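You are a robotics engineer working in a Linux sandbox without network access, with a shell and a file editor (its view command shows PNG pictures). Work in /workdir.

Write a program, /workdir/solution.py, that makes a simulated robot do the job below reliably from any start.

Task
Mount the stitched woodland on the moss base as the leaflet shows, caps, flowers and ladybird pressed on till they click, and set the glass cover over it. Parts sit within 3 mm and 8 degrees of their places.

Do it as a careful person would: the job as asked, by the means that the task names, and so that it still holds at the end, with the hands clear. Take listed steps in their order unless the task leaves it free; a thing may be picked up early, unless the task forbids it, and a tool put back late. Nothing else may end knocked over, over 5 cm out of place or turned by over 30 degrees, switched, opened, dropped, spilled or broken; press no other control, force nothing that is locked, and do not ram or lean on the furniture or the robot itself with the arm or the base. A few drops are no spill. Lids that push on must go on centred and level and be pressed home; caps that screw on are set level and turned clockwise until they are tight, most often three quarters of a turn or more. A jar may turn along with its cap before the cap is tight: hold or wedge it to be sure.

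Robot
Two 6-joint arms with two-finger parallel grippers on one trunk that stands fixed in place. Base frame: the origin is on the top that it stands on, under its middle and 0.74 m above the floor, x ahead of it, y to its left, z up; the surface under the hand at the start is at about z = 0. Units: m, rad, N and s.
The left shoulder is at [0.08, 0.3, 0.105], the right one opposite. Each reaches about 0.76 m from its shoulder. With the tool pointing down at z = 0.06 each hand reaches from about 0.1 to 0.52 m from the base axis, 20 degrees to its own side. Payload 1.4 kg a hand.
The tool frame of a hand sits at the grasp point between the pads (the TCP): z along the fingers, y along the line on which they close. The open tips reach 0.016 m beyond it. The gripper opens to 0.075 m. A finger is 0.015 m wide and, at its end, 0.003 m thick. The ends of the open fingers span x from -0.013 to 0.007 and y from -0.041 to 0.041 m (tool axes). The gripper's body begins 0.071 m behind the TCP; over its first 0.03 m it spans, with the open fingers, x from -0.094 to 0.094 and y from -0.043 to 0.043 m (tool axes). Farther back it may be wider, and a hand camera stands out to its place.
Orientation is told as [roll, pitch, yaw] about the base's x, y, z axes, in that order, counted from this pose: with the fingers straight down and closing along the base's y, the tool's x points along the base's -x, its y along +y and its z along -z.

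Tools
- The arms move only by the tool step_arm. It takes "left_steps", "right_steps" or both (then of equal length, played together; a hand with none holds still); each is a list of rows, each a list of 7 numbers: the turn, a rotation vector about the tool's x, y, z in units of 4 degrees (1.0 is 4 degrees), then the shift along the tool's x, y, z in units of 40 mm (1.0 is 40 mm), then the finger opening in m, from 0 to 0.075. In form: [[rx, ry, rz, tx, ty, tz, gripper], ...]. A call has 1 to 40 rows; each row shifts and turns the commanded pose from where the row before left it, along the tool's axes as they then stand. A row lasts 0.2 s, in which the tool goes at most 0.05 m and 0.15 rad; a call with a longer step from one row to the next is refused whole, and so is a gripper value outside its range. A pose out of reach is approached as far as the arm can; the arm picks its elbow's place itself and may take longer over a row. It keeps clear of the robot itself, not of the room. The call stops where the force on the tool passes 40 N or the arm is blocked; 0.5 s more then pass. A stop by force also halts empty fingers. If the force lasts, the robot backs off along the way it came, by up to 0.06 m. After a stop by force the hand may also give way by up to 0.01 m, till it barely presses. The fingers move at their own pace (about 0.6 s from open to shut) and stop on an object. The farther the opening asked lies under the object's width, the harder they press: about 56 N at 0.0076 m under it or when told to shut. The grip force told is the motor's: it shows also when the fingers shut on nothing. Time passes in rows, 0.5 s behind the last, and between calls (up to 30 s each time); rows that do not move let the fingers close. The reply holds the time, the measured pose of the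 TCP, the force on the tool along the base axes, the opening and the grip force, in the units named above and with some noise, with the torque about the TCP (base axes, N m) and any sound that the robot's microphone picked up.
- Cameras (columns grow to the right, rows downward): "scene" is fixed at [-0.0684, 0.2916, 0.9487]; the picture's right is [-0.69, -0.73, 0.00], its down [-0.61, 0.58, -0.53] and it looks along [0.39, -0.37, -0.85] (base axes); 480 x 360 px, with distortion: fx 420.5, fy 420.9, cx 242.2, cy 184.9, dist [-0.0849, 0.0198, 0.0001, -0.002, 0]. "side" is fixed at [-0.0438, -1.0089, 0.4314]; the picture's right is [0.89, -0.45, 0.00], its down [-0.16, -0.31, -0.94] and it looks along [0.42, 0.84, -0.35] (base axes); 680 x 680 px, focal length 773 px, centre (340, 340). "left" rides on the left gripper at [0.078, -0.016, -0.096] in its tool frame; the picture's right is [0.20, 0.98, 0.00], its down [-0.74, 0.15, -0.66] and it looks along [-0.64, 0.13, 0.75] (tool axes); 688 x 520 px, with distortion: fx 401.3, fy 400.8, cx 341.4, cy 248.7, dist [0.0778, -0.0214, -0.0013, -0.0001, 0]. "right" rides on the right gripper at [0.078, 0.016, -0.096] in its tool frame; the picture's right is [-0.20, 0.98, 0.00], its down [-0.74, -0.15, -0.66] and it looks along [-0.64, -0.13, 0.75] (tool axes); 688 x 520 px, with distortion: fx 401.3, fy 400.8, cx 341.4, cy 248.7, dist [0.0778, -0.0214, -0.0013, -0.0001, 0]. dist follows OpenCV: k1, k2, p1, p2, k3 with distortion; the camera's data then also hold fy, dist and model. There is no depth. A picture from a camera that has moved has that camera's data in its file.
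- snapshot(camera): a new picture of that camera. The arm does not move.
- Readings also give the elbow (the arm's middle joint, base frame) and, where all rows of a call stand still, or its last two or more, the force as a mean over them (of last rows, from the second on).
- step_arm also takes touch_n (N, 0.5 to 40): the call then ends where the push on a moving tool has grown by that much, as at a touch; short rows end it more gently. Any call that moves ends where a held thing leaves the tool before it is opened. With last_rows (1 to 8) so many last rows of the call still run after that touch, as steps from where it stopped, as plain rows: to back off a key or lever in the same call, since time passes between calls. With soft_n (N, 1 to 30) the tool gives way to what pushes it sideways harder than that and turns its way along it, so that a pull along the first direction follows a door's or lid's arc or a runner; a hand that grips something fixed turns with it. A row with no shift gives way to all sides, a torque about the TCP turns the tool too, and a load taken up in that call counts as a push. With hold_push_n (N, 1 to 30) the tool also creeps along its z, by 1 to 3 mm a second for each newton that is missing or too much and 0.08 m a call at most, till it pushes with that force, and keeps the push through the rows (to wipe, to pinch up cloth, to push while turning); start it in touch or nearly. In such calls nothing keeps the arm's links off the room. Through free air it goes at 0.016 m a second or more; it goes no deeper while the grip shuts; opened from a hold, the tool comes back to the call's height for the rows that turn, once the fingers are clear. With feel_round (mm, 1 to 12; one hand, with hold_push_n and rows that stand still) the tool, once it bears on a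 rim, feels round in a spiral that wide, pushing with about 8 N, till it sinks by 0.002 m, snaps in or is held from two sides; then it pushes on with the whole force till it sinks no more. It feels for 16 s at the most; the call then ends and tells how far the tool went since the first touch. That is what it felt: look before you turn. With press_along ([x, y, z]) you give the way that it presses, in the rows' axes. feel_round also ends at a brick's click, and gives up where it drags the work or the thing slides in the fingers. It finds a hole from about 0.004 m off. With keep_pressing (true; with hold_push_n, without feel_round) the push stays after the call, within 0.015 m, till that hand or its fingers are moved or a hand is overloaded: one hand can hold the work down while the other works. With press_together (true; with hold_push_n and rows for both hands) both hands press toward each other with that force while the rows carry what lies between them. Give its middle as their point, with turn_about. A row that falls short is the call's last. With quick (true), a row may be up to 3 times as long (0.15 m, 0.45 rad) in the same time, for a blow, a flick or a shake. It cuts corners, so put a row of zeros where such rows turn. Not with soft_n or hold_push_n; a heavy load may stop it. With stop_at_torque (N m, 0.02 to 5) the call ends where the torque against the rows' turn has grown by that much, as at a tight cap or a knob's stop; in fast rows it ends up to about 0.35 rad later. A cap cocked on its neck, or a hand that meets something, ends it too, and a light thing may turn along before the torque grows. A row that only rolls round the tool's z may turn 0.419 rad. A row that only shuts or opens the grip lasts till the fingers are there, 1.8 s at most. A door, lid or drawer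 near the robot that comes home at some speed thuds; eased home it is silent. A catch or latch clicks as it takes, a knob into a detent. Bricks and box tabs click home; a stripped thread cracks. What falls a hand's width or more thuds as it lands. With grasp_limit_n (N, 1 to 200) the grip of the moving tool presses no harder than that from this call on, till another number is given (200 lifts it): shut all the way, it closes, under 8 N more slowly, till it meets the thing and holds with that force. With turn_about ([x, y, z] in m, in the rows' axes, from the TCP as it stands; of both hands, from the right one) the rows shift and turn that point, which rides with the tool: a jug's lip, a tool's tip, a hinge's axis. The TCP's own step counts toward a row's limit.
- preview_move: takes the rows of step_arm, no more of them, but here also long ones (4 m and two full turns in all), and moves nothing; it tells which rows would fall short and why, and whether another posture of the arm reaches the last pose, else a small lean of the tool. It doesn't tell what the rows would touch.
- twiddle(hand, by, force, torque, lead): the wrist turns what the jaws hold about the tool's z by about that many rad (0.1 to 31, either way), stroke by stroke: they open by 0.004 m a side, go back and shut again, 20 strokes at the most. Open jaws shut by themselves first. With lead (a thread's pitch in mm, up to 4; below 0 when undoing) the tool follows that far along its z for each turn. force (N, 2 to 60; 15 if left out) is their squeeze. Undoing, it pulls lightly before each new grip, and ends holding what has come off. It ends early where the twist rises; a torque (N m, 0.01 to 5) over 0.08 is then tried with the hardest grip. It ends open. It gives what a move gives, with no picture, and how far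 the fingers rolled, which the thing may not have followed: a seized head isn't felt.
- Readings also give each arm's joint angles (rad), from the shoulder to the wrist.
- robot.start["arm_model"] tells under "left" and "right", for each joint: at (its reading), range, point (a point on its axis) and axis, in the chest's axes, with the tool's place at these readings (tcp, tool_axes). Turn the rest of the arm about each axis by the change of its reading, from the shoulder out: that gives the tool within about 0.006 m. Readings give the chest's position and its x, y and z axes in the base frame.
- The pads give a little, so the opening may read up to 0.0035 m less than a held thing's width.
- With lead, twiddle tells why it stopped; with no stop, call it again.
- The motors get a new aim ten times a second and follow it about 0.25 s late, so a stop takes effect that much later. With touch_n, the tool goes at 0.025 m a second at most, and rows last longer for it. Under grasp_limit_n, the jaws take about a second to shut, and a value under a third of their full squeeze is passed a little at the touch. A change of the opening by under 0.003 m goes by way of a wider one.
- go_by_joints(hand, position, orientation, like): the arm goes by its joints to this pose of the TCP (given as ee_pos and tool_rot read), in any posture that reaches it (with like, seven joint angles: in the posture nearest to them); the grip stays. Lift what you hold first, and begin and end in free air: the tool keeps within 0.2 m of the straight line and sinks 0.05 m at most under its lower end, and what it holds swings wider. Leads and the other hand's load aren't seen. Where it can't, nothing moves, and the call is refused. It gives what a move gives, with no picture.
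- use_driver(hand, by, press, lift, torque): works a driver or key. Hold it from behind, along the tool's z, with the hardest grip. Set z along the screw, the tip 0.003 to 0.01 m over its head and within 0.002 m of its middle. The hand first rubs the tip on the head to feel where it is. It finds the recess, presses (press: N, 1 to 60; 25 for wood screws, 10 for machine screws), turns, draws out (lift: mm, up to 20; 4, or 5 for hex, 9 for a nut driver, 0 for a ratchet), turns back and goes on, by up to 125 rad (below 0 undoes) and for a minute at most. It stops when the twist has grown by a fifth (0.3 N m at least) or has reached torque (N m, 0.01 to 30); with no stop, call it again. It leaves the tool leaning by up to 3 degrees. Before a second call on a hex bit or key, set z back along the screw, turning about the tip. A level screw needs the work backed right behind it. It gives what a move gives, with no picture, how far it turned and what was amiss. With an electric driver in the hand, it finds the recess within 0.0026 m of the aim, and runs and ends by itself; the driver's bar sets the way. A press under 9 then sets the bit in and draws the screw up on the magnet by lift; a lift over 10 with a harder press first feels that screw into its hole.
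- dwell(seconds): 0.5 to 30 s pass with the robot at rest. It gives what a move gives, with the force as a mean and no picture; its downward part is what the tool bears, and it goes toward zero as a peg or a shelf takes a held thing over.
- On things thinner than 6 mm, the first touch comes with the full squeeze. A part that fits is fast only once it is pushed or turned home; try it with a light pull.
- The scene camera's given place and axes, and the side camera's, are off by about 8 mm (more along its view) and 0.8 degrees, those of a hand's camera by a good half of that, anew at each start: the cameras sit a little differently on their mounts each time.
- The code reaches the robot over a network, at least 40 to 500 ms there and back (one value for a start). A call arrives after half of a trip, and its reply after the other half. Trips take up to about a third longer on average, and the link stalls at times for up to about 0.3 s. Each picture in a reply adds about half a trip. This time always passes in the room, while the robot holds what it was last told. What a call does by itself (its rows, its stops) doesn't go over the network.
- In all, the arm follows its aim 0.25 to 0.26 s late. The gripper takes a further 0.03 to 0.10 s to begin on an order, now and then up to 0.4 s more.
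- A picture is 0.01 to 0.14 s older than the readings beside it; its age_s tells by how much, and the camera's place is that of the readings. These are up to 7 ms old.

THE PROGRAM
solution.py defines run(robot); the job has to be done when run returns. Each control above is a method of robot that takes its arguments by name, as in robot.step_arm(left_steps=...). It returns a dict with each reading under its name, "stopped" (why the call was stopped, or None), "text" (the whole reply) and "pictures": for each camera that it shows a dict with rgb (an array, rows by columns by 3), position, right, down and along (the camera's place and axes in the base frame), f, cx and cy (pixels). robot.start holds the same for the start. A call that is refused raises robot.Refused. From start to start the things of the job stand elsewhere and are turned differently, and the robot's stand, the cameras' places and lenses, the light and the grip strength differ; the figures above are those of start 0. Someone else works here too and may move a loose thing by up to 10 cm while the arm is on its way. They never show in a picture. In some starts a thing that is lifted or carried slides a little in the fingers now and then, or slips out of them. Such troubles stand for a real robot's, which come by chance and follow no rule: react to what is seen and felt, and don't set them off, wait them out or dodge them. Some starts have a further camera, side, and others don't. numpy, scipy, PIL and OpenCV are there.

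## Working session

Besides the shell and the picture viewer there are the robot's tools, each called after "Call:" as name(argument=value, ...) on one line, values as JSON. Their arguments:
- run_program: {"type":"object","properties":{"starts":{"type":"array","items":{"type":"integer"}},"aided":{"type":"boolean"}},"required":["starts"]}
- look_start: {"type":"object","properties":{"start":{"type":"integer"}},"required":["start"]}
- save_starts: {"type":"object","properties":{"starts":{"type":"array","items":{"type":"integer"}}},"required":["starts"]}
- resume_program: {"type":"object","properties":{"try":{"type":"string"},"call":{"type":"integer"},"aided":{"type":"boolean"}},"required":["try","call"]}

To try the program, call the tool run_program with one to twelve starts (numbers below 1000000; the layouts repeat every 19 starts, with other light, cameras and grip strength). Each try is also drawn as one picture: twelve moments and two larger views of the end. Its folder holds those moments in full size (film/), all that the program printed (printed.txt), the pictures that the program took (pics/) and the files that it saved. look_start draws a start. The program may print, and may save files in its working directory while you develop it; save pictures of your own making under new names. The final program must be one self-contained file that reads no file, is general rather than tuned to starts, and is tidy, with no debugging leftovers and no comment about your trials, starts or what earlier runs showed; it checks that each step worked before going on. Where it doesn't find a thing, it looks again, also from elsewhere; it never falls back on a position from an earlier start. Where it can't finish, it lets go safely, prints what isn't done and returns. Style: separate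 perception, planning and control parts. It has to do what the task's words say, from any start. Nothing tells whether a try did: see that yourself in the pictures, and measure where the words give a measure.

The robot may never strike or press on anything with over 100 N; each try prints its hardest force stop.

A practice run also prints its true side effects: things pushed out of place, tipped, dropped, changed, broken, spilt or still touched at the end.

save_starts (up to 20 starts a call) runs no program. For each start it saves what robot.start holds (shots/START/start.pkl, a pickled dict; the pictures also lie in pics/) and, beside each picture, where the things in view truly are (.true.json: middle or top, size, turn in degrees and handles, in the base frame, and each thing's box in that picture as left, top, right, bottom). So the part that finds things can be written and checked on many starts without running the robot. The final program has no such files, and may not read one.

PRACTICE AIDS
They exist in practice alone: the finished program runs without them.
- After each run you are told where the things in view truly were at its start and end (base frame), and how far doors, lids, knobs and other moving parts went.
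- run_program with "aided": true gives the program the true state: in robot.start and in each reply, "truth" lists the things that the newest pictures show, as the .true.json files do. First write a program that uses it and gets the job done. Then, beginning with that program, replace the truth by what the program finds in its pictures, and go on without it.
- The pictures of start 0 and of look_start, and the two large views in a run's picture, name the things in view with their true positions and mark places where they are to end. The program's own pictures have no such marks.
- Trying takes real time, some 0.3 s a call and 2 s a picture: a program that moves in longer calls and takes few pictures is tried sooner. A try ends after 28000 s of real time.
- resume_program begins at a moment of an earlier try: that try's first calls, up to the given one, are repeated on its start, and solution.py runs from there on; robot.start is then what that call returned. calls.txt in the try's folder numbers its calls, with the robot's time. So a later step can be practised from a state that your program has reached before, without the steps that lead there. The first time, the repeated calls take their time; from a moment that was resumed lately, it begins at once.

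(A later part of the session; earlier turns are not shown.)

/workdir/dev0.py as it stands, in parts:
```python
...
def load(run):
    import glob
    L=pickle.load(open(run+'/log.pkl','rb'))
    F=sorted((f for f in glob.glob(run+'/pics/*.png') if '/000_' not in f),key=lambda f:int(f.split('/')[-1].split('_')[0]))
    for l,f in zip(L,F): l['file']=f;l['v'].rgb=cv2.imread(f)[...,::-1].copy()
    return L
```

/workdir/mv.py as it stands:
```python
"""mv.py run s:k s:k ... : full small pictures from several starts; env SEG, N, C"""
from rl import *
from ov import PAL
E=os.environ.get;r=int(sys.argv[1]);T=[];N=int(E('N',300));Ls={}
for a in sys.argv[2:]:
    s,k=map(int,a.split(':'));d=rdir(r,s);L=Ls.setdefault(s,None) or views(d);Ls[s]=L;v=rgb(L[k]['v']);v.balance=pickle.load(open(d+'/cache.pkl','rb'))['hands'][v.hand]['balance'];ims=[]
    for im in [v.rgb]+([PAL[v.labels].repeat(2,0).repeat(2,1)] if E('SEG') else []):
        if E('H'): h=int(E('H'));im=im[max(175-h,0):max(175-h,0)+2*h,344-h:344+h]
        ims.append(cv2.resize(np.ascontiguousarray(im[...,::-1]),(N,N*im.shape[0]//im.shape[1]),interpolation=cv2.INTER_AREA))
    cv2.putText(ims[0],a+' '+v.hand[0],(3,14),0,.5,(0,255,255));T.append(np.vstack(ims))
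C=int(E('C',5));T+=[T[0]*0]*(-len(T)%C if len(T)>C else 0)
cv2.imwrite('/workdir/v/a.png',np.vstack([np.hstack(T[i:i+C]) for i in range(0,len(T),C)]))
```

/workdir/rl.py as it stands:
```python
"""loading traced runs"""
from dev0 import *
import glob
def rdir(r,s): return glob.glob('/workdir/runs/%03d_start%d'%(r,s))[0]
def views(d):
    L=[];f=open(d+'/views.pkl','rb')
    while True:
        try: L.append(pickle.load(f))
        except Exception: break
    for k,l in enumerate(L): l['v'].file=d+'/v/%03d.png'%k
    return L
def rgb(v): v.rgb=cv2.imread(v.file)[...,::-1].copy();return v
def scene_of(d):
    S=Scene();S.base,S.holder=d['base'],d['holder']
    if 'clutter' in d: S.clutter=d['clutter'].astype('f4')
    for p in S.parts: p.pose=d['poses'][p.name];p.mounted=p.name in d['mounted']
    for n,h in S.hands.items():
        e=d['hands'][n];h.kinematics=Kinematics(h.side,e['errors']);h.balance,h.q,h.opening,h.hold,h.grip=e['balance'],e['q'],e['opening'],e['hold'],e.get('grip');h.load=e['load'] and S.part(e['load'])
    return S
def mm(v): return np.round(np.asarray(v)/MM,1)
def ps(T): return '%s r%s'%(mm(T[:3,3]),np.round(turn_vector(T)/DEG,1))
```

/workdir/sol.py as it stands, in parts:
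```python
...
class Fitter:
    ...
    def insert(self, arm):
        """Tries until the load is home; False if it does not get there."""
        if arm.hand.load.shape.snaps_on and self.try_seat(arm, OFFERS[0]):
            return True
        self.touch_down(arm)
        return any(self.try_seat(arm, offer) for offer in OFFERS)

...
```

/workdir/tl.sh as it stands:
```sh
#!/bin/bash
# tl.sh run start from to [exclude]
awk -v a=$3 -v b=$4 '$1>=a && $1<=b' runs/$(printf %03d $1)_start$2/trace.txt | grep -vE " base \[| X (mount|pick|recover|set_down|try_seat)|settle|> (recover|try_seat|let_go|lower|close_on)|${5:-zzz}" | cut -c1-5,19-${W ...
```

```bash
cd /workdir && W=150 ./tl.sh 22 52 490 506 "travel\|settle\|glance\|glide" | tail -16; python3 - <<'E'
import pickle,re,sys
sys.path.insert(0,'/workdir')
from rl import *
for s,ns in((43,(510,512)),):
  C=pickle.load(open('runs/022_start%d/end.pkl'%s,'rb'))['calls']
  for n,k,a,r in C:
    if n in ns: print(n,[l[:330] for l in r['text'].splitlines() if not re.match(r'(left|right)_|clock|chest',l)],r['left_joint angles'])
for n,k,a,r in pickle.load(open('runs/022_start47/end.pkl','rb'))['calls']:
    if 'out of reach' in r['text']: print(n,[l[:330] for l in r['text'].splitlines() if not re.match(r'(left|right)_|clock|chest',l)],r['right_joint angles'],r['right_ee_pos'])
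E
grep -n "^ 50[3-9]" runs/022_start43/trace.txt | cut -c1-130; H=130 SEG=1 N=220 C=6 python3 mv.py 22 52:150 52:151 52:152 52:153 52:154 52:156
```

```text
 495 = F[1.6 1.5 -0.1] w28.4
 496 glide miss [-0.3 -1.1 -0.9] F[-0.9 0.3 -2.6] w28.4 
 497 look left #152
 497 measure_load 0.44/0.44 hold [-0.7 -2.8 -0. ] r[0. 0. 0.] T tilt 30
 497 plan white flower cost 0.7 left 28/11/10 
 497 > mount ('left', 'white flower')
 498 travel right [-0.8 -0.3 1.35 1.3 -0. -0. ] miss [0.8 -0.5 -0.7]
 499 travel left [-0.69 0.36 1.49 1.26 -0.17 -1.59] miss [0.4 0. 0.8]
 500 look left #153
 500 glance_at_base off [-0. 2.6 17.8] 
 500 measure_load 0.53/0.53 hold [-0.9 -2.6 -0. ] r[0. 0. 0.] off [-0.3 2.6 17.8] T [-2.7 2.5 21.5] tilt 29
 501 glide miss [0.5 -0.6 1.4] F[4.8 -2.5 0.8] w28.4 off [0.9 0.2 12.5]
 502 look left #154
 502 glance_at_base off [0.7 1.3 12. ] T [-2.2 1.2 15.5] tilt 29
 502 measure_load 0.51/0.51 hold [-1.1 -3. -0. ] r[0. 0. 0.] off [0.9 1.7 11.9] T [-2.2 1.2 15.5] tilt 29
 506 dip 13.7 F[-2.8 3.6 2.3] w28.2 off [0.1 -0.5 4.2]
510 ["left hand out of reach, approached as far as the arm can: row 9 (row 9: the arm would meet the robot's body; short by 0.008 m and 0.035 rad)", "left joints allow a turn about the tool's z of: [0.175, 0.0]"] [2.255, -0.295, 0.0, 0.949, 0.52, 1.443, -1.148]
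512 ["left hand out of reach, approached as far as the arm can: row 1 (row 1: the arm would meet the robot's body; short by 0.01 m and 0.035 rad)", "left joints allow a turn about the tool's z of: [0.0, 0.0]"] [2.246, -0.297, 0.0, 0.951, 0.518, 1.447, -1.14]
249 ['right hand out of reach, approached as far as the arm can: row 9 (row 9: the arm would meet the other arm; short by 0.008 m and 0.035 rad)', "right joints allow a turn about the tool's z of: [0.0, 0.0]"] [1.367, 0.819, 0.0, 1.091, 0.452, 1.354, 0.162] [0.1396, 0.2946, 0.0632]
250 ['right hand out of reach, approached as far as the arm can: row 1 (row 1: the arm would meet the other arm; short by 0.009 m and 0.017 rad)', "right joints allow a turn about the tool's z of: [0.0, 0.0]"] [1.367, 0.819, 0.0, 1.089, 0.452, 1.354, 0.162] [0.1395, 0.2947, 0.0633]
750: 503 1143.3   122    travel right [ 0.56 -0.43  2.09  1.45  0.26 -0.9 ] miss [ 2.  -0.5  1.5]
751: 504 1143.3   122    look right #168
752: 505 1148.6   125    travel left [-0.69  0.38  1.17  1.44 -0.16  2.  ] miss [0.9 1.1 2.3]
753: 506 1148.6   125    look left #169
754: 507 1156.7   126    travel right [ 1.4  -0.19  1.84  0.77  0.18  1.88] miss [ 1.2 -2.2  0.6]
755: 508 1156.7   126    look right #170
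```

View /workdir/v/a.png

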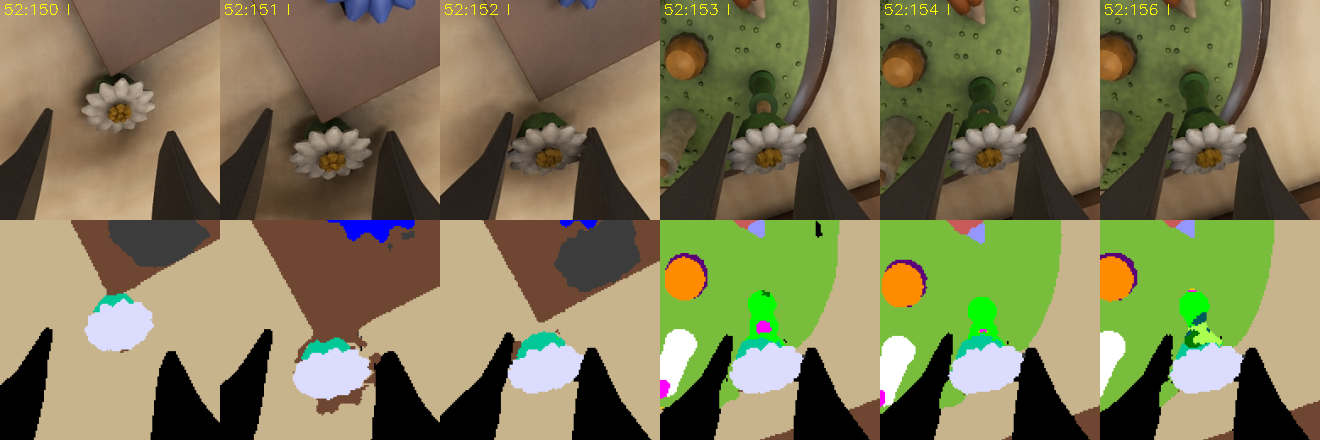

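```bash
cd /workdir && ls && wc src/*.py && ls runs | tail -20
```

```text
CC.pkl
FREE.pkl
PP.pkl
S.npy
__pycache__
build.py
cache
cal1.pkl
cal1.py
cal2.py
cal3.py
cal4.py
cal5.py
cal6.py
calm.py
cc.py
cl.py
close.py
dev0.py
devrun.py
dry.py
expA.py
fake.py
fr.py
frozen1
frozen2
frozen3
frozen4
frozen5
jumps.py
kin.py
lib0.py
mont.py
mv.py
nn
ov.py
pics
pk.py
pk2.py
plot.py
rl.py
runs
sb.py
shots
sol.py
solution.py
src
src_r16
src_r19
start0
sub.py
surv.py
sv.py
sv2.py
t1.py
t10.py
t11.py
t12.py
t13.py
t2.py
t3.py
t4.py
t5.py
t6.py
t7.py
t8.py
t9.py
t_aim.py
t_aim2.py
t_aim3.py
t_aim4.py
t_aim5.py
t_aim6.py
t_aim7.py
t_aim8.py
t_b.py
t_bias.py
t_bias2.py
t_bm.py
t_cal.py
t_cf.py
t_cs.py
t_ctr.py
t_cv.py
t_find.py
t_free.py
t_fz.py
t_g.py
t_g2.py
t_grips.py
t_h.py
t_hit.py
t_ho.py
t_hold.py
t_hz.py
t_inf.py
t_l0.py
t_l1.py
t_lb.py
t_map.py
t_meet.py
t_mm.py
t_moss.py
t_mv.py
t_mv2.py
t_own.py
t_pa.py
t_ph.py
t_push.py
t_q.py
t_rev.py
t_route.py
t_sb.py
t_seg.py
t_sk.py
t_sk2.py
t_slide.py
t_st.py
t_sv.py
t_td.py
t_terms.py
t_tip.py
t_w.py
t_z.py
tl.sh
tmp
topmap.py
traces.py
truth.py
ts.py
tt.py
tv.sh
v
vis0.py
vw.py
wrapper.py
    21     96    709 src/00_head.py
   121    435   3360 src/10_geometry.py
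   193   1308   9104 src/20_arm_model.py
   261   1293  10760 src/30_kit.py
   167    858   7360 src/35_scene.py
    78    392   3632 src/38_segmenter.py
   130    709   5974 src/40_views.py
   213   1157  10319 src/45_calibration.py
   292   1970  15457 src/50_parts.py
   172   1062   8321 src/52_surroundings.py
   201   1115   9682 src/60_paths.py
   406   2664  21514 src/62_grips.py
   272   1550  13622 src/70_arm.py
   232   1173  10841 src/75_watching.py
   353   1803  16964 src/80_skills.py
   151    631   6750 src/90_job.py
  1445   1458 145651 src/99_weights.py
  4708  19674 300020 total
019_start34
019_start35
019_start36
019_start37
020_start40
020_start45
021_start40
021_start45
022_start41
022_start42
022_start43
022_start44
022_start46
022_start47
022_start48
022_start49
022_start50
022_start51
022_start52
022_start54
```

```bash
cd /workdir && cat src/80_skills.py
```

```text
# =============================================================================================
# Control: handling the parts
# =============================================================================================

LIGHT_PUSH, FIRM_PUSH = 13, 23       # N

# Where a part is offered to its seat in successive tries: towards the camera, and across.
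OFFERS = MM * np.array([[0, 0], [0, 0], [-1.8, 0], [1.8, 0], [0, 1.8], [0, -1.8], [-3.6, 0],
                        [3.6, 0]])
BESIDE = MM * np.array([0, 5])


class Handler:
    """Picks parts up, passes them on and puts them down."""

    def __init__(self, scene, arms, watcher, rng):
        self.scene, self.arms, self.watcher, self.rng = scene, arms, watcher, rng

    def give_up_grip(self, arm, part, grip, tool, reason):
        with suppress(Trouble):
            arm.glide(tool @ grip.retreat)
        raise Lost(f"the {arm.name} hand {reason} the {part.name}", part)

    def move_in(self, arm, part, grip, tool, depth=0.0):
        """Moves the open fingers round the part, and then that far down to feel for the ground."""
        way = [tool @ grip.retreat @ shift(4 * MM * Z), tool]
        with suppress(Trouble):
            arm.glide(*way, *[shift(-Z * depth) @ tool] * bool(depth))
        miss = apply(arm.hand.tool - tool, PADS)
        if norm(np.r_[miss[:2], max(miss[2], -miss[2] - depth)]) > 0.012:
            self.give_up_grip(arm, part, grip, tool, "came against something by")

    def reach_round(self, arm, part, grip, tool):
        """Moves the open fingers round a resting part; returns the tool pose at which to shut.

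        Beside a low part the tips feel for the ground, which tells the part's height best.
        """
        tips = finger_corners(arm.fingers)
        ground = apply(part.pose, part.shape.corners)[:, 2].min()
        over = apply(tool, tips)[:, 2].min() - ground
        if over > 8 * MM or self.scene.is_engaged(part):
            self.move_in(arm, part, grip, tool)
            return tool
        self.move_in(arm, part, grip, tool, over + 7 * MM)
        higher = apply(arm.hand.tool, tips)[:, 2].min() + 0.5 * MM - ground
        if higher > 7 * MM:
            self.give_up_grip(arm, part, grip, tool, "came down on something by")
        part.pose, tool = shift(Z * higher) @ [part.pose, tool]
        return self.line_up(arm, part, grip, tool)

    def line_up(self, arm, part, grip, tool):
        """The tool pose at which to shut, corrected by a look at the part between the fingers."""
        arm.settle(tool, PADS, 2 * MM)
        view = arm.look()
        seen = fit_pose(part.shape, [view], part.pose, NEARLY_KNOWN, reaches=(12, 8, 4, 2, 2))
        if agreement(part.shape, [view], seen) > 0.45:
            pads = apply(inverse(part.pose) @ tool, PADS)
            tool, part.pose = shift(apply(seen - part.pose, pads) * [1, 1, 0]) @ tool, seen
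        elif is_absent(part.shape, [view], part.pose):
            self.give_up_grip(arm, part, grip, tool, "has lost sight of")
        return tool

    def close_on(self, arm, part, grip, tool, shortfall=0.0):
        """Shuts the fingers at the tool pose and checks what they hold."""
        hand = arm.hand
        arm.settle(tool, PADS, 1.4 * MM)
        x, _, z = apply(inverse(hand.tool) @ tool, PADS) - PADS
        with suppress(Trouble):                      # the jolt may count as a stop by force
            arm.set_fingers(0)
        if not -4.2 * MM < hand.opening - grip.width < 5 * MM:
            arm.set_fingers(max(grip.width, hand.opening) + 0.012)
            self.give_up_grip(arm, part, grip, tool, "did not get hold of")
        hand.load, hand.grip, hand.certainty, arm.clicked = part, grip, 0.0, part.clicked
        hand.hold = shift([x, 0, z + shortfall]) @ inverse(grip.pose)

    def let_go(self, arm, opening):
        """Opens the fingers and draws them back from the part."""
        hand, part = arm.hand, arm.hand.load
        arm.relax()
        arm.set_fingers(opening)
        part.pose, hand.load = hand.tool @ hand.hold, None
        with suppress(Trouble):
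            arm.glide(hand.tool @ hand.grip.retreat, pace=8 * MM)

    def pick(self, arm, part, grip, reach):
        """Takes hold of the part and lifts it, unless it is already partly in its seat."""
        hand, cover = arm.hand, self.scene.part("cover")
        before = part.pose
        if not cover.mounted and cover.pose is not None \
                and norm(reach.tool[:2, 3] - cover.pose[:2, 3]) < COVER_RADIUS + 0.15:
            self.watcher.check_on(cover)
        self.arms.ready_fingers(arm, reach.opening)
        self.arms.go(arm, hand.kinematics.motors(reach.tool @ grip.retreat))
        if part is not cover:
            self.watcher.confirm(part, arm.look(), CLOSE_AT_HAND)
        tool = self.reach_round(arm, part, grip, part.pose @ inverse(before) @ reach.tool)
        self.close_on(arm, part, grip, tool, reach.shortfall)
        if part is cover or not self.scene.is_engaged(part):
            arm.glide(shift(part.shape.lift) @ hand.tool, pace=8 * MM)
            part.pose = hand.tool @ hand.hold
            if part is not cover:
                self.watcher.measure_load(hand, [arm.look()])

    def reach_for(self, hand, pose):
        """How the hand can leave its load, as it holds it, at the pose."""
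        reach = plan_reaches(self.scene, hand, hand.load, pose, [present_grip(hand)])[0]
        if reach.tool is None:
            raise NoWay(f"no room for the {hand.name} hand to put the {hand.load.name} down")
        return reach

    def carry_over(self, arm, reach):
        hand = arm.hand
        self.arms.go(arm, hand.kinematics.motors(shift(hand.load.shape.lift) @ reach.tool))

    def lower(self, arm, reach):
        """Leaves the load on the table, and looks how it has come to lie."""
        hand, part = arm.hand, arm.hand.load
        self.carry_over(arm, reach)
        arm.glide(shift(6 * MM * Z) @ reach.tool, shift(-4 * MM * Z) @ reach.tool)
        self.let_go(arm, reach.opening)
        part.pose = shift(-Z * apply(part.pose, part.shape.corners)[:, 2].min()) @ part.pose
        if part.shape.kind == "cover":
            self.watcher.check_on(part)
        else:
            self.watcher.confirm(part, arm.look())

    def set_down(self, arm, spot):
        self.lower(arm, self.reach_for(arm.hand, spot))

    def put_away(self, arm):
        """Sets the load down wherever, and in whichever way, that can be done."""
        hand, part = arm.hand, arm.hand.load
        for rest in np.roll(part.shape.rests, -part.shape.has_peg, 0):
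            for spot in free_spots(self.scene, part, rest, [hand], self.rng)[:15]:
                with suppress(NoWay):
                    return self.set_down(arm, spot)
        self.lower(arm, plan_release(self.scene, hand, self.rng))
        raise Lost(f"the {part.name} had to be left to topple", part)

    def slide(self, part, push):
        """Pushes the part over the table, with the finger tips just touching that."""
        arm = self.arms.of[push.hand]
        way, before = (push.end - push.start)[:3, 3], part.middle
        self.arms.ready_fingers(arm, push.opening)
        self.arms.go(arm, push.hand.kinematics.motors(shift(PUSH_LIFT) @ push.start))
        self.watcher.confirm(part, arm.look(), CLOSE_AT_HAND)
        start, end = shift(part.middle - before) @ [push.start, push.end]
        arm.glide(shift(-9 * MM * Z) @ start)
        rise = (push.hand.tool - start)[2, 3] + MM
        arm.glide(shift(Z * rise) @ start, shift(Z * rise) @ end)
        part.pose = push.spot
        with suppress(Trouble):
            arm.glide(shift(-0.012 * unit(way)) @ push.hand.tool,
                      shift(PUSH_LIFT - 0.012 * unit(way)) @ end)
        self.watcher.seek_again(part)

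    def hand_over(self, giver, grips):
        taker, part = giver.partner, giver.hand.load
        for grip in grips:
            meeting = plan_meeting(self.scene, giver.hand, giver.hand.hold @ grip.pose, self.rng)
            if meeting is not None:
                break
        else:
            raise Trouble(f"the hands cannot meet at the {part.name}")
        self.arms.go(giver, meeting)
        self.arms.ready_fingers(taker, grip.width + 0.016)
        planned = giver.hand.tool @ giver.hand.hold @ grip.pose
        self.arms.travel(taker, taker.hand.kinematics.motors(planned @ grip.retreat))
        view = taker.look()
        self.watcher.measure_load(giver.hand, [giver.look(), view])
        if norm(turn_vector(inverse(planned) @ part.pose @ grip.pose)) > 10 * DEG:
            raise Trouble(f"the {part.name} has swung round in the {giver.name} hand")
        view.doubt = 0.1
        tool = fit_pose(part.shape, [view], part.pose, OFFERED) @ grip.pose
        giver.hand.certainty = 0.0                   # the taker may brush against the part
        self.move_in(taker, part, grip, tool)
        self.close_on(taker, part, grip, tool)
        self.let_go(giver, giver.hand.opening + 9 * MM)
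        self.watcher.measure_load(taker.hand, [taker.look(), giver.look()])


class Fitter:
    """Puts the part that a hand holds in its seat."""

    def __init__(self, scene, arms, watcher, handler):
        self.scene, self.arms, self.watcher, self.handler = scene, arms, watcher, handler

    def tool_for(self, hand, height):
        """The tool pose that puts the load upright at the height over its seat."""
        goal = hand.load.shape.nearest_alike(self.scene.seat(hand.load), hand.tool @ hand.hold)
        return goal @ shift(Z * height) @ inverse(hand.hold)

    def offset(self, hand):
        """Where the load's foot is in the frame of its seat."""
        return (inverse(self.scene.seat(hand.load)) @ hand.tool @ hand.hold)[:3, 3]

    def observe(self, arm):
        """A view in which the base and the arm's load are measured anew."""
        if arm.hand.load.shape.kind == "cover":
            view = self.watcher.watch_base(arm.partner)
            self.watcher.measure_cover(arm.hand, view)
        else:
            view = self.watcher.watch_base(arm)
            self.watcher.measure_load(arm.hand, [view])
        return view

    def offer_up(self, arm, offer, hover, depth):
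        """Lines the load up over the mouth of its seat, and dips it that deep into the mouth.

        Returns the view by which it went.
        """
        hand, entry = arm.hand, arm.hand.load.shape.entry
        for _ in range(4):
            view = self.observe(arm)
            foot, across = hand.hold[:3, 3], hand.tool[:3, 1]
            slope = arm.dip_slope(foot) / arm.dip_slope(foot)[2]
            tool = (shift(hover * slope + offer @ [np.cross(Z, across), across])
                    @ self.tool_for(hand, entry))
            swing = norm(turn_vector(inverse(tool) @ hand.tool))
            if swing > 10 * DEG:
                raise Trouble(f"the {hand.load.name} has turned against its seat")
            if swing < 3 * DEG and norm(apply(tool - hand.tool, foot)) < 5 * MM:
                break
            arm.glide(tool)
        arm.settle(tool, foot, 0.45 * MM, np.eye(3) - 0.9 * np.outer(slope, Z))
        arm.dip(foot, self.offset(hand)[2] - entry + depth)
        return view

    def correct_by_touch(self, hand, view):
        """Corrects the hold along the line of sight, given that the load rests on its seat's rim."""
        load = hand.tool @ hand.hold
        sight = unit(load[:3, 3] - view.eye)
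        too_high = np.clip(self.offset(hand)[2] - hand.load.shape.entry, -0.01, 0.01)
        hand.hold = inverse(hand.tool) @ shift(sight * too_high / max(-sight[2], 0.8)) @ load

    def touch_down(self, arm):
        """Rests the load beside the mouth of its seat, to feel how far it is from the camera."""
        self.offer_up(arm, BESIDE, 6 * MM, 12 * MM)
        arm.relax()
        self.correct_by_touch(arm.hand, self.watcher.glance_at_base(arm))
        arm.dip(arm.hand.hold[:3, 3], -6 * MM)

    def is_stuck(self, arm):
        """Tries with a light pull whether the load is caught in its seat; lifts it a bit if not."""
        arm.relax()
        height = self.offset(arm.hand)[2]
        arm.dip(arm.hand.hold[:3, 3], -6 * MM)
        return self.offset(arm.hand)[2] < height + 2 * MM

    def has_entered(self, arm):
        """Whether the load has clicked, or its peg is well down in the socket."""
        if arm.hand.load.shape.snaps_on:
            return arm.clicked
        arm.relax()
        self.watcher.glance_at_base(arm)
        return self.offset(arm.hand)[2] < 0.55 * PEG_LENGTH

    def press_home(self, arm, rounds):
        arm.press(FIRM_PUSH, rounds)
        return self.has_entered(arm)

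    def try_seat(self, arm, offer):
        """Offers the load to its seat once and presses it home if it enters; True if it did."""
        snaps_on, arm.clicked = arm.hand.load.shape.snaps_on, False
        self.offer_up(arm, offer, 4 * MM, 9 * MM)
        arm.press(LIGHT_PUSH, 2)
        if snaps_on and (arm.clicked or self.press_home(arm, 1)):
            return True
        if self.has_entered(arm):
            arm.press(FIRM_PUSH, 1)
            return True
        return self.is_stuck(arm) and self.press_home(arm, 3)

    def insert(self, arm):
        """Tries until the load is home; False if it does not get there."""
        if arm.hand.load.shape.snaps_on and self.try_seat(arm, OFFERS[0]):
            return True
        self.touch_down(arm)
        return any(self.try_seat(arm, offer) for offer in OFFERS)

    def withdraw_load(self, arm):
        """Lifts the load clear of its seat; if it is caught there, presses it home instead."""
        hand, part = arm.hand, arm.hand.load
        if not hand.bears_weight and self.offset(hand)[2] < part.shape.entry \
                and self.is_stuck(arm) and self.press_home(arm, 3):
            self.release(arm, hand.opening + 9 * MM)
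        else:
            arm.glide(shift(part.shape.lift - Z * self.offset(hand)[2]) @ hand.tool)
            part.pose = hand.tool @ hand.hold

    def mount(self, arm):
        hand, part = arm.hand, arm.hand.load
        if self.scene.is_engaged(part):
            return self.withdraw_load(arm)
        reach = self.handler.reach_for(hand, self.scene.seat(part))
        self.handler.carry_over(arm, reach)
        if not self.insert(arm):
            arm.glide(self.tool_for(hand, part.shape.lift[2]))
            raise Slipped(f"the {part.name} did not go home")
        self.release(arm, reach.opening)

    def release(self, arm, opening):
        """Lets go of a part in its seat, and looks whether it sits."""
        part = arm.hand.load
        self.handler.let_go(arm, opening)
        part.pose = part.shape.nearest_alike(self.scene.seat(part), part.pose)
        part.clicked = part.shape.snaps_on and arm.clicked
        part.mounted = self.scene.is_seated(part)
        if part.shape.kind == "cover":
            self.arms.withdraw()
            self.watcher.check_cover(part)
        else:
            self.watcher.check_seated(part, self.watcher.glance_at_base(arm))

    def post(self, observer):
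        """Sends an arm to where it sees the base and the space over it."""
        lines, middle = [], self.scene.base[:3, 3]
        self.arms.ready_fingers(observer, 0)
        for elevation in (0.75, 0.9, 0.6, 0.9):
            if self.arms.aim_camera(observer, middle + [0 * Z, 0.08 * Z],
                                    liking_for(elevation, lines), (0.3, 0.7), self.scene.parts, 0.06):
                view = observer.look()
                if locate_base(view, self.scene.base, self.watcher.moss) is not None:
                    return
                lines.append(view.eye - middle)
        raise BaseMoved("the moss base does not show under the cover")

    def try_cover(self, arm, offer):
        """Lowers the cover onto the base once; True if its rim went round the moss."""
        hand, shape = arm.hand, arm.hand.load.shape
        view = self.offer_up(arm, offer, 6 * MM, 4 * MM)
        arm.glide(self.tool_for(hand, 7 * MM), self.tool_for(hand, 0), pace=3 * MM,
                  force=-Z * shape.weight)
        if self.offset(hand)[2] < shape.entry / 2:
            return True
        self.correct_by_touch(hand, view)
        arm.glide(shift(0.012 * Z) @ hand.tool)
        return False

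    def set_cover(self, arm):
        """Lowers the cover over the woodland in stages, watched by the other hand's camera."""
        hand, cover = arm.hand, arm.hand.load
        reach = self.handler.reach_for(hand, self.scene.seat(cover))
        self.handler.carry_over(arm, reach)
        self.post(arm.partner)
        for height in (0.135, 0.08, 0.03):
            self.observe(arm)
            arm.glide(self.tool_for(hand, self.offset(hand)[2]), self.tool_for(hand, height))
        if not any(self.try_cover(arm, offer) for offer in OFFERS):
            raise Slipped("the cover did not go down round the moss")
        self.release(arm, reach.opening)
```

```bash
cd /workdir && cat src/90_job.py
```

```text
# =============================================================================================
# The job
# =============================================================================================

LEAFLET_STEPS = (("acorn", "snail"), ("stalk",), ("fern", "stem"), ("cap", "flower"),
                 ("ladybird",), ("cover",))
TRIES_AT_A_TIME, MOST_FAILURES = 3, 12
AWKWARD_PICK = 12                    # the cost above which a part is rather pushed clear first


class Job:
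    def __init__(self, robot):
        self.scene, self.rng = Scene(), np.random.default_rng(0)
        self.arms = Arms(robot, self.scene, self.rng)
        self.watcher = Watcher(self.scene, self.arms)
        self.handler = Handler(self.scene, self.arms, self.watcher, self.rng)
        self.fitter = Fitter(self.scene, self.arms, self.watcher, self.handler)
        self.troubles = []           # those from which it has still to recover, the latest last

    def follow(self, part, route):
        """Does the next stage of the route."""
        arm = self.arms.of[route.hand]
        if route.pick:
            self.handler.pick(arm, part, route.grip, route.pick)
        elif route.takers:
            self.handler.hand_over(arm, route.takers)
        elif route.spot is not None:
            self.handler.set_down(arm, route.spot)
        elif part.shape.kind == "cover":
            self.fitter.set_cover(arm)
        else:
            self.fitter.mount(arm)

    def clear_way(self, part):
        """Puts aside a loose part that keeps the hands from this one, or else moves this one."""
        loose = sorted((other for other in self.scene.resting()
                        if other is not part and not other.mounted),
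                       key=lambda other: ball_gaps(placed(other.pose, other.shape.balls),
                                                   np.r_[part.middle, 0][None]).min())[:4]
        groups = [[other] for other in loose] + [loose[:2], loose]
        blockers = (other for group in groups
                    if RoutePlanner(self.scene, part, self.rng, group).plan().hand
                    for other in group)
        for other in itertools.chain(blockers, [part]):
            route = RoutePlanner(self.scene, other, self.rng).plan_aside(part.middle)
            if route.hand:
                self.follow(other, route)
                return self.follow(other, replace(route, pick=None))
        push = RoutePlanner(self.scene, part, self.rng).plan_push()
        if push is None:
            raise Trouble(f"no hand can bring the {part.name} to its place")
        self.handler.slide(part, push)

    def advance(self, part):
        """Brings the part one stage nearer to its seat."""
        if part.pose is None:
            raise Lost(f"the {part.name} has not been found", part)
        planner = RoutePlanner(self.scene, part, self.rng)
        route = planner.plan()
        push = route.pick and route.pick.cost > AWKWARD_PICK and planner.plan_push(route.pick.cost)
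        if push:
            self.handler.slide(part, push)
        elif route.hand:
            self.follow(part, route)
        elif part in self.scene.resting():
            self.clear_way(part)
        else:
            raise Slipped(f"the {part.name} cannot be mounted as it is held")

    def secure_load(self, arm, trouble):
        """Makes sure that the hand still holds its load, and frees it if it holds badly."""
        hand, part = arm.hand, arm.hand.load
        part.pose = hand.tool @ hand.hold
        arm.send([arm.aim] * 4)
        if hand.opening < 1.5 * MM:
            hand.load = None
            raise Lost(f"the {part.name} has dropped out of the {arm.name} hand", part)
        if part is arm.partner.hand.load:
            self.handler.let_go(arm, hand.opening + 9 * MM)
            return
        if self.scene.has_seat(part) and norm(self.fitter.offset(hand)) < norm(part.shape.lift):
            self.fitter.withdraw_load(arm)
        if isinstance(trouble, Slipped) and hand.load:
            self.handler.put_away(arm)

    def recover(self, trouble):
        """Finds out how things stand after the trouble."""
        for arm in self.arms:
            if arm.hand.load:
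                self.secure_load(arm, trouble)
        if isinstance(trouble, BaseMoved):
            self.arms.withdraw()
            self.watcher.seek_base()
        if isinstance(trouble, Lost) and trouble.part not in self.scene.loads():
            self.watcher.seek_again(trouble.part)

    def work_on(self, part):
        """Tries a few times to mount the part, and ends with empty hands if it can."""
        limit = min(part.failures + TRIES_AT_A_TIME, MOST_FAILURES)
        for _ in range(40):
            holders = [arm for arm in self.arms if arm.hand.load]
            try:
                if self.troubles:
                    self.recover(self.troubles[-1])
                    self.troubles.pop()
                elif holders and (part.failures >= limit or holders[0].hand.load is not part):
                    self.handler.put_away(holders[0])
                elif part.mounted or part.failures >= limit:
                    return
                else:
                    self.advance(part)
            except Trouble as trouble:
                print(f"Setback: {trouble}.")
                part.mishaps += ([arm.hand.tool for arm in self.arms],)
                self.troubles = self.troubles + [trouble] if len(self.troubles) < 4 else []

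    def is_due(self, part):
        """Whether the part is still to be mounted and all that must go before it is."""
        if part.shape.kind == "cover":
            return all(other.mounted != (other is part) for other in self.scene.parts)
        return not part.mounted and self.scene.has_seat(part)

    def assemble(self):
        """Goes through the leaflet's steps, coming back to parts that gave trouble."""
        parts = []
        for kinds in LEAFLET_STEPS:
            parts += [part for part in self.scene.parts if part.shape.kind in kinds]
            for part in filter(self.is_due, parts * 3):
                self.work_on(part)

    def finish(self):
        """Puts down whatever is still held, and takes the hands away."""
        for arm in self.arms:
            if arm.hand.load:
                with suppress(Trouble):
                    self.handler.put_away(arm)
        self.arms.withdraw()


def run(robot):
    job = Job(robot)
    try:
        job.watcher.survey()
        job.assemble()
    except Trouble as trouble:
        print(f"Giving up: {trouble}.")
    job.finish()
    missing = [part.name for part in job.scene.parts if not part.mounted]
    print(f"Not done: {', '.join(missing)}." if missing else "The woodland is mounted and covered.")
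```

```bash
cd /workdir && cat src/75_watching.py
```

```text
# =============================================================================================
# Control: looking for things with the hands' cameras
# =============================================================================================

# Postures of the left arm, high over everything, in which its camera covers the table.
SURVEY = np.array([(swivel, *rest) for swivels, rest in (
    ((0.75, 1.5), (-0.12, 1.44, 1.45, 0, 0)),
    ((1.35, 0.6, -0.15, -0.9), (0.03, 1.28, 1.45, -0.7, -1.65)),
    ((0, -0.75), (-0.12, 1.44, 1.45, 0, 0)),
    ((-1.3, -0.55, 0.2, 0.95), (-0.08, 1.45, 1.42, 0.85, 1.7))) for swivel in swivels])


def liking_for(elevation, others):
    """Rates lines of sight: short, near the elevation, and across the other ones."""
    def liking(lines):
        alike = abs(unit(lines) @ unit(np.reshape(others, (-1, 3))).T) ** 3
        return (-4 * norm(lines, axis=1) - 1.5 * abs(np.arcsin(unit(lines)[:, 2]) - elevation)
                - alike.max(1, initial=0) - 0.2 * alike.sum(1))
    return liking


class Watcher:
    """Keeps the scene true to what the cameras see."""

    def __init__(self, scene, arms):
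        self.scene, self.arms = scene, arms
        self.moss = None

    def survey(self):
        """Calibrates the arms and finds everything."""
        scene, views, tips = self.scene, [], []
        scene.set_clutter(unknown_clutter())
        for arm in self.arms:
            arm.follow([arm.aim - [0, 0.5, 0.05, 0, 0, 0]])
            tips.append(arm.look())
            self.arms.park(arm)
            tips.append(arm.look())
        for arm in self.arms:
            arm.set_fingers(0)
            own = list(self.sweep(arm))
            arm.hand.balance = colour_balance([view.rgb for view in own])
            for view in own:
                view.balance = arm.hand.balance
            views += own
        self.calibrate(views, tips)
        scene.set_clutter(map_clutter(views))
        self.seek_loose_things(views)
        scene.set_clutter(map_clutter(views))

    def sweep(self, arm):
        for q in mirrored(arm.side, SURVEY):
            self.arms.go(arm, q)
            yield arm.look()

    def calibrate(self, views, tips):
        """Looks at the empty base from many sides and fits the errors of both arms."""
        near = guess_place(views, BASE, BASE_HEIGHT, BASE_RADIUS)
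        if near is None:
            raise Trouble("the moss base is not in sight")
        calibration = Calibration()
        for view in views:
            calibration.add(view, near)
        for arm in self.arms:
            arm.set_fingers(FULL_OPENING)
            lines = []
            while len(lines) < (6 if calibration.sightings(arm.name) >= 5 else 12) and \
                    self.arms.aim_camera(arm, near[None], liking_for(0.9, lines), (0.2, 0.6)):
                views.append(arm.look())
                tips.append(views[-1])
                calibration.add(views[-1], near)
                lines.append(views[-1].eye - near)
            arm.set_fingers(0)
            self.arms.park(arm)
        if not all(map(calibration.sightings, SIDES)):
            raise Trouble("the sockets of the moss base are not in sight")
        calibration.finish(tips)
        self.scene.base, self.moss = calibration.base, learn_moss(calibration)
        for arm in self.arms:
            arm.hand.kinematics = calibration.arms[arm.name]
        for view in views:
            view.shed()

    def look_at(self, point, views, parts, distances=(0.2, 0.6)):
        """A new view of the point, from another side than the views; None if there is none.

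        The parts are those that are looked for, and so do not count as being in the way.
        """
        lines = [view.eye - point for view in views if view.material_at(view.project(point)) != ROBOT]
        for arm in sorted(self.arms, key=lambda arm: norm(point - swivel_point(arm.side))):
            if arm.hand.load is None and self.arms.aim_camera(
                    arm, point[None] + 0.02 * Z, liking_for(1.0, lines), distances, parts):
                return arm.look()
        return None

    def seek(self, parts, views, near=None, patience=14):
        """Looks about until the parts are found and seen from sides that differ enough."""
        scene, tried = self.scene, []
        scene.sought = parts
        while True:
            for part in parts:
                part.pose = None
            hints = find_parts(scene, parts, views, 0.52 - 0.015 * len(tried)) if views else []
            parts = [part for part in parts
                     if part.pose is None or not is_well_seen(part, views)]
            if not parts or len(tried) >= patience:
                break
            hints += [part.middle for part in parts if part.pose is not None]
            for _ in range(1 if hints else 2):
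                tried.append(next_place(scene, views, hints, tried, near))
                view = self.look_at(tried[-1], views, parts)
                views += [view.shed()] if view else []
        scene.sought = []

    def seek_loose_things(self, views):
        scene = self.scene
        scene.holder = find_holder(views)
        self.seek([part for part in scene.parts if not part.mounted and part not in scene.loads()],
                  views)

    def seek_again(self, part):
        """Looks for a lost part round where it last was; once that has failed, all over the table."""
        if part.pose is not None:
            self.seek([part], [], part.middle * [1, 1, 0])
        else:
            self.seek_loose_things([view.shed() for arm in self.arms if arm.hand.load is None
                                    for view in self.sweep(arm)])
        part.mounted = self.scene.is_seated(part)

    def confirm(self, part, view, doubt=NEARLY_KNOWN):
        """Refits a resting part in a new view."""
        shape = self.scene.exposed(part.shape, part.pose)
        seen = fit_pose(shape, [view], part.pose, doubt)
        if agreement(shape, [view], seen) < 0.35 or is_reversed(shape, [view], seen):
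            raise Lost(f"the {part.name} is not where it was", part)
        part.pose = seen

    def check_on(self, part):
        """Goes to see whether a resting part is still there."""
        view = self.look_at(part.pose[:3, 3], [], [part], (0.25, 0.6))
        if view:
            self.confirm(part, view)

    def shows_seated(self, part, view):
        """Whether the view shows the part sitting in its place; if so, it is refitted there."""
        shape, view.doubt = part.shape.without_foot, 0.3
        is_cover = part.shape.kind == "cover"
        doubt = ON_PLINTH if is_cover else IN_SEAT
        seat = part.shape.nearest_alike(self.scene.seat(part), part.pose)
        seen = fit_pose(shape, [view], seat, doubt, seat, (4, 2, 1.5))
        shows = (agreement(shape, [view], seen) > 0.45 or part.clicked
                 or is_cover and not is_absent(shape, [view], seat))
        if not (shows and self.scene.is_seated(replace(part, pose=seen))):
            return False
        part.pose = fit_pose(shape, [view], seat, doubt * [1, 1, 0.05, 1, 1, 1], seat, (3, 1.5))
        return True

    def check_seated(self, part, view, more_looks=2):
        """Makes sure that a part that has been let go sits in its place."""
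        views, part.mounted = [view], True
        while not self.shows_seated(part, views[-1]):
            views.append(len(views) <= more_looks and self.look_at(part.pose[:3, 3], views, [part]))
            if not views[-1]:
                part.mounted = False
                raise Lost(f"the {part.name} does not sit in its place", part)
            self.track_base(views[-1], self.scene.base)

    def check_cover(self, cover):
        """Makes sure, from two sides, that the cover's knob stands over the middle of the base."""
        lines, targets = [], apply(self.scene.seat(cover), [0 * Z, cover.shape.height * Z])
        for arm in self.arms:
            if self.arms.aim_camera(arm, targets, liking_for(0.8, lines), (0.3, 0.6),
                                    self.scene.parts):
                view = self.watch_base(arm)
                lines.append(view.eye - targets[0])
                if view.material_at(view.project(targets[1] - 0.012 * Z)) != ROBOT:
                    self.check_seated(cover, view, more_looks=0)

    def seek_base(self):
        """Finds the base anew, after it has been moved."""
        scene, views, near = self.scene, [], self.scene.base[:3, 3]
        for _ in range(6):
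            view = self.look_at(near, views, scene.parts, (0.3, 0.6))
            if view:
                views.append(view)
                place = guess_place(views, BASE, BASE_HEIGHT, BASE_RADIUS)
                near = near if place is None else place
                if self.track_base(view, scene.base) or self.track_base(view, shift(near)):
                    return
        raise BaseMoved("the moss base is not in sight")

    def track_base(self, view, guess):
        """Brings the base's pose up to date; False if the view does not show it near the guess."""
        pose = locate_base(view, guess, self.moss)
        if pose is not None:
            self.scene.move_base(pose)
        return pose is not None

    def glance_at_base(self, arm):
        view = arm.look()
        self.track_base(view, self.scene.base)
        return view

    def watch_base(self, arm):
        """A view of the base, which has to be about where it was."""
        view = self.glance_at_base(arm)
        if not may_show_base(view, self.scene.base):
            raise BaseMoved("the moss base is not where it was")
        return view

    def measure_load(self, hand, views):
        """Refits how the load lies in the hand, unless the views show it too poorly for that."""
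        part, believed = hand.load, hand.tool @ hand.hold
        for view in views:
            view.doubt = 8.0 if len(views) > 1 and view.hand != hand.name else 0.1
        pose, score = fit_held(hand, views)
        needed = min(0.75 * hand.certainty, agreement(part.shape, views, believed) + 0.2)
        if score > max(needed, 0.2):
            hand.hold, hand.certainty = inverse(hand.tool) @ pose, score
        elif is_absent(part.shape, views, believed):
            raise Slipped(f"the {part.name} has slipped in the {hand.name} hand")
        part.pose = hand.tool @ hand.hold

    def measure_cover(self, hand, view):
        """Refits, in a view from the other hand, how the cover hangs in this one."""
        cover = hand.load
        pose = fit_pose(cover.shape, [view], hand.tool @ hand.hold, HANGING,
                        reaches=(16, 12, 8, 4, 2, 2))
        if agreement(cover.shape, [view], pose) < 0.2:
            raise Slipped("the cover does not hang as it should")
        cover.pose, hand.hold = pose, inverse(hand.tool) @ pose
```

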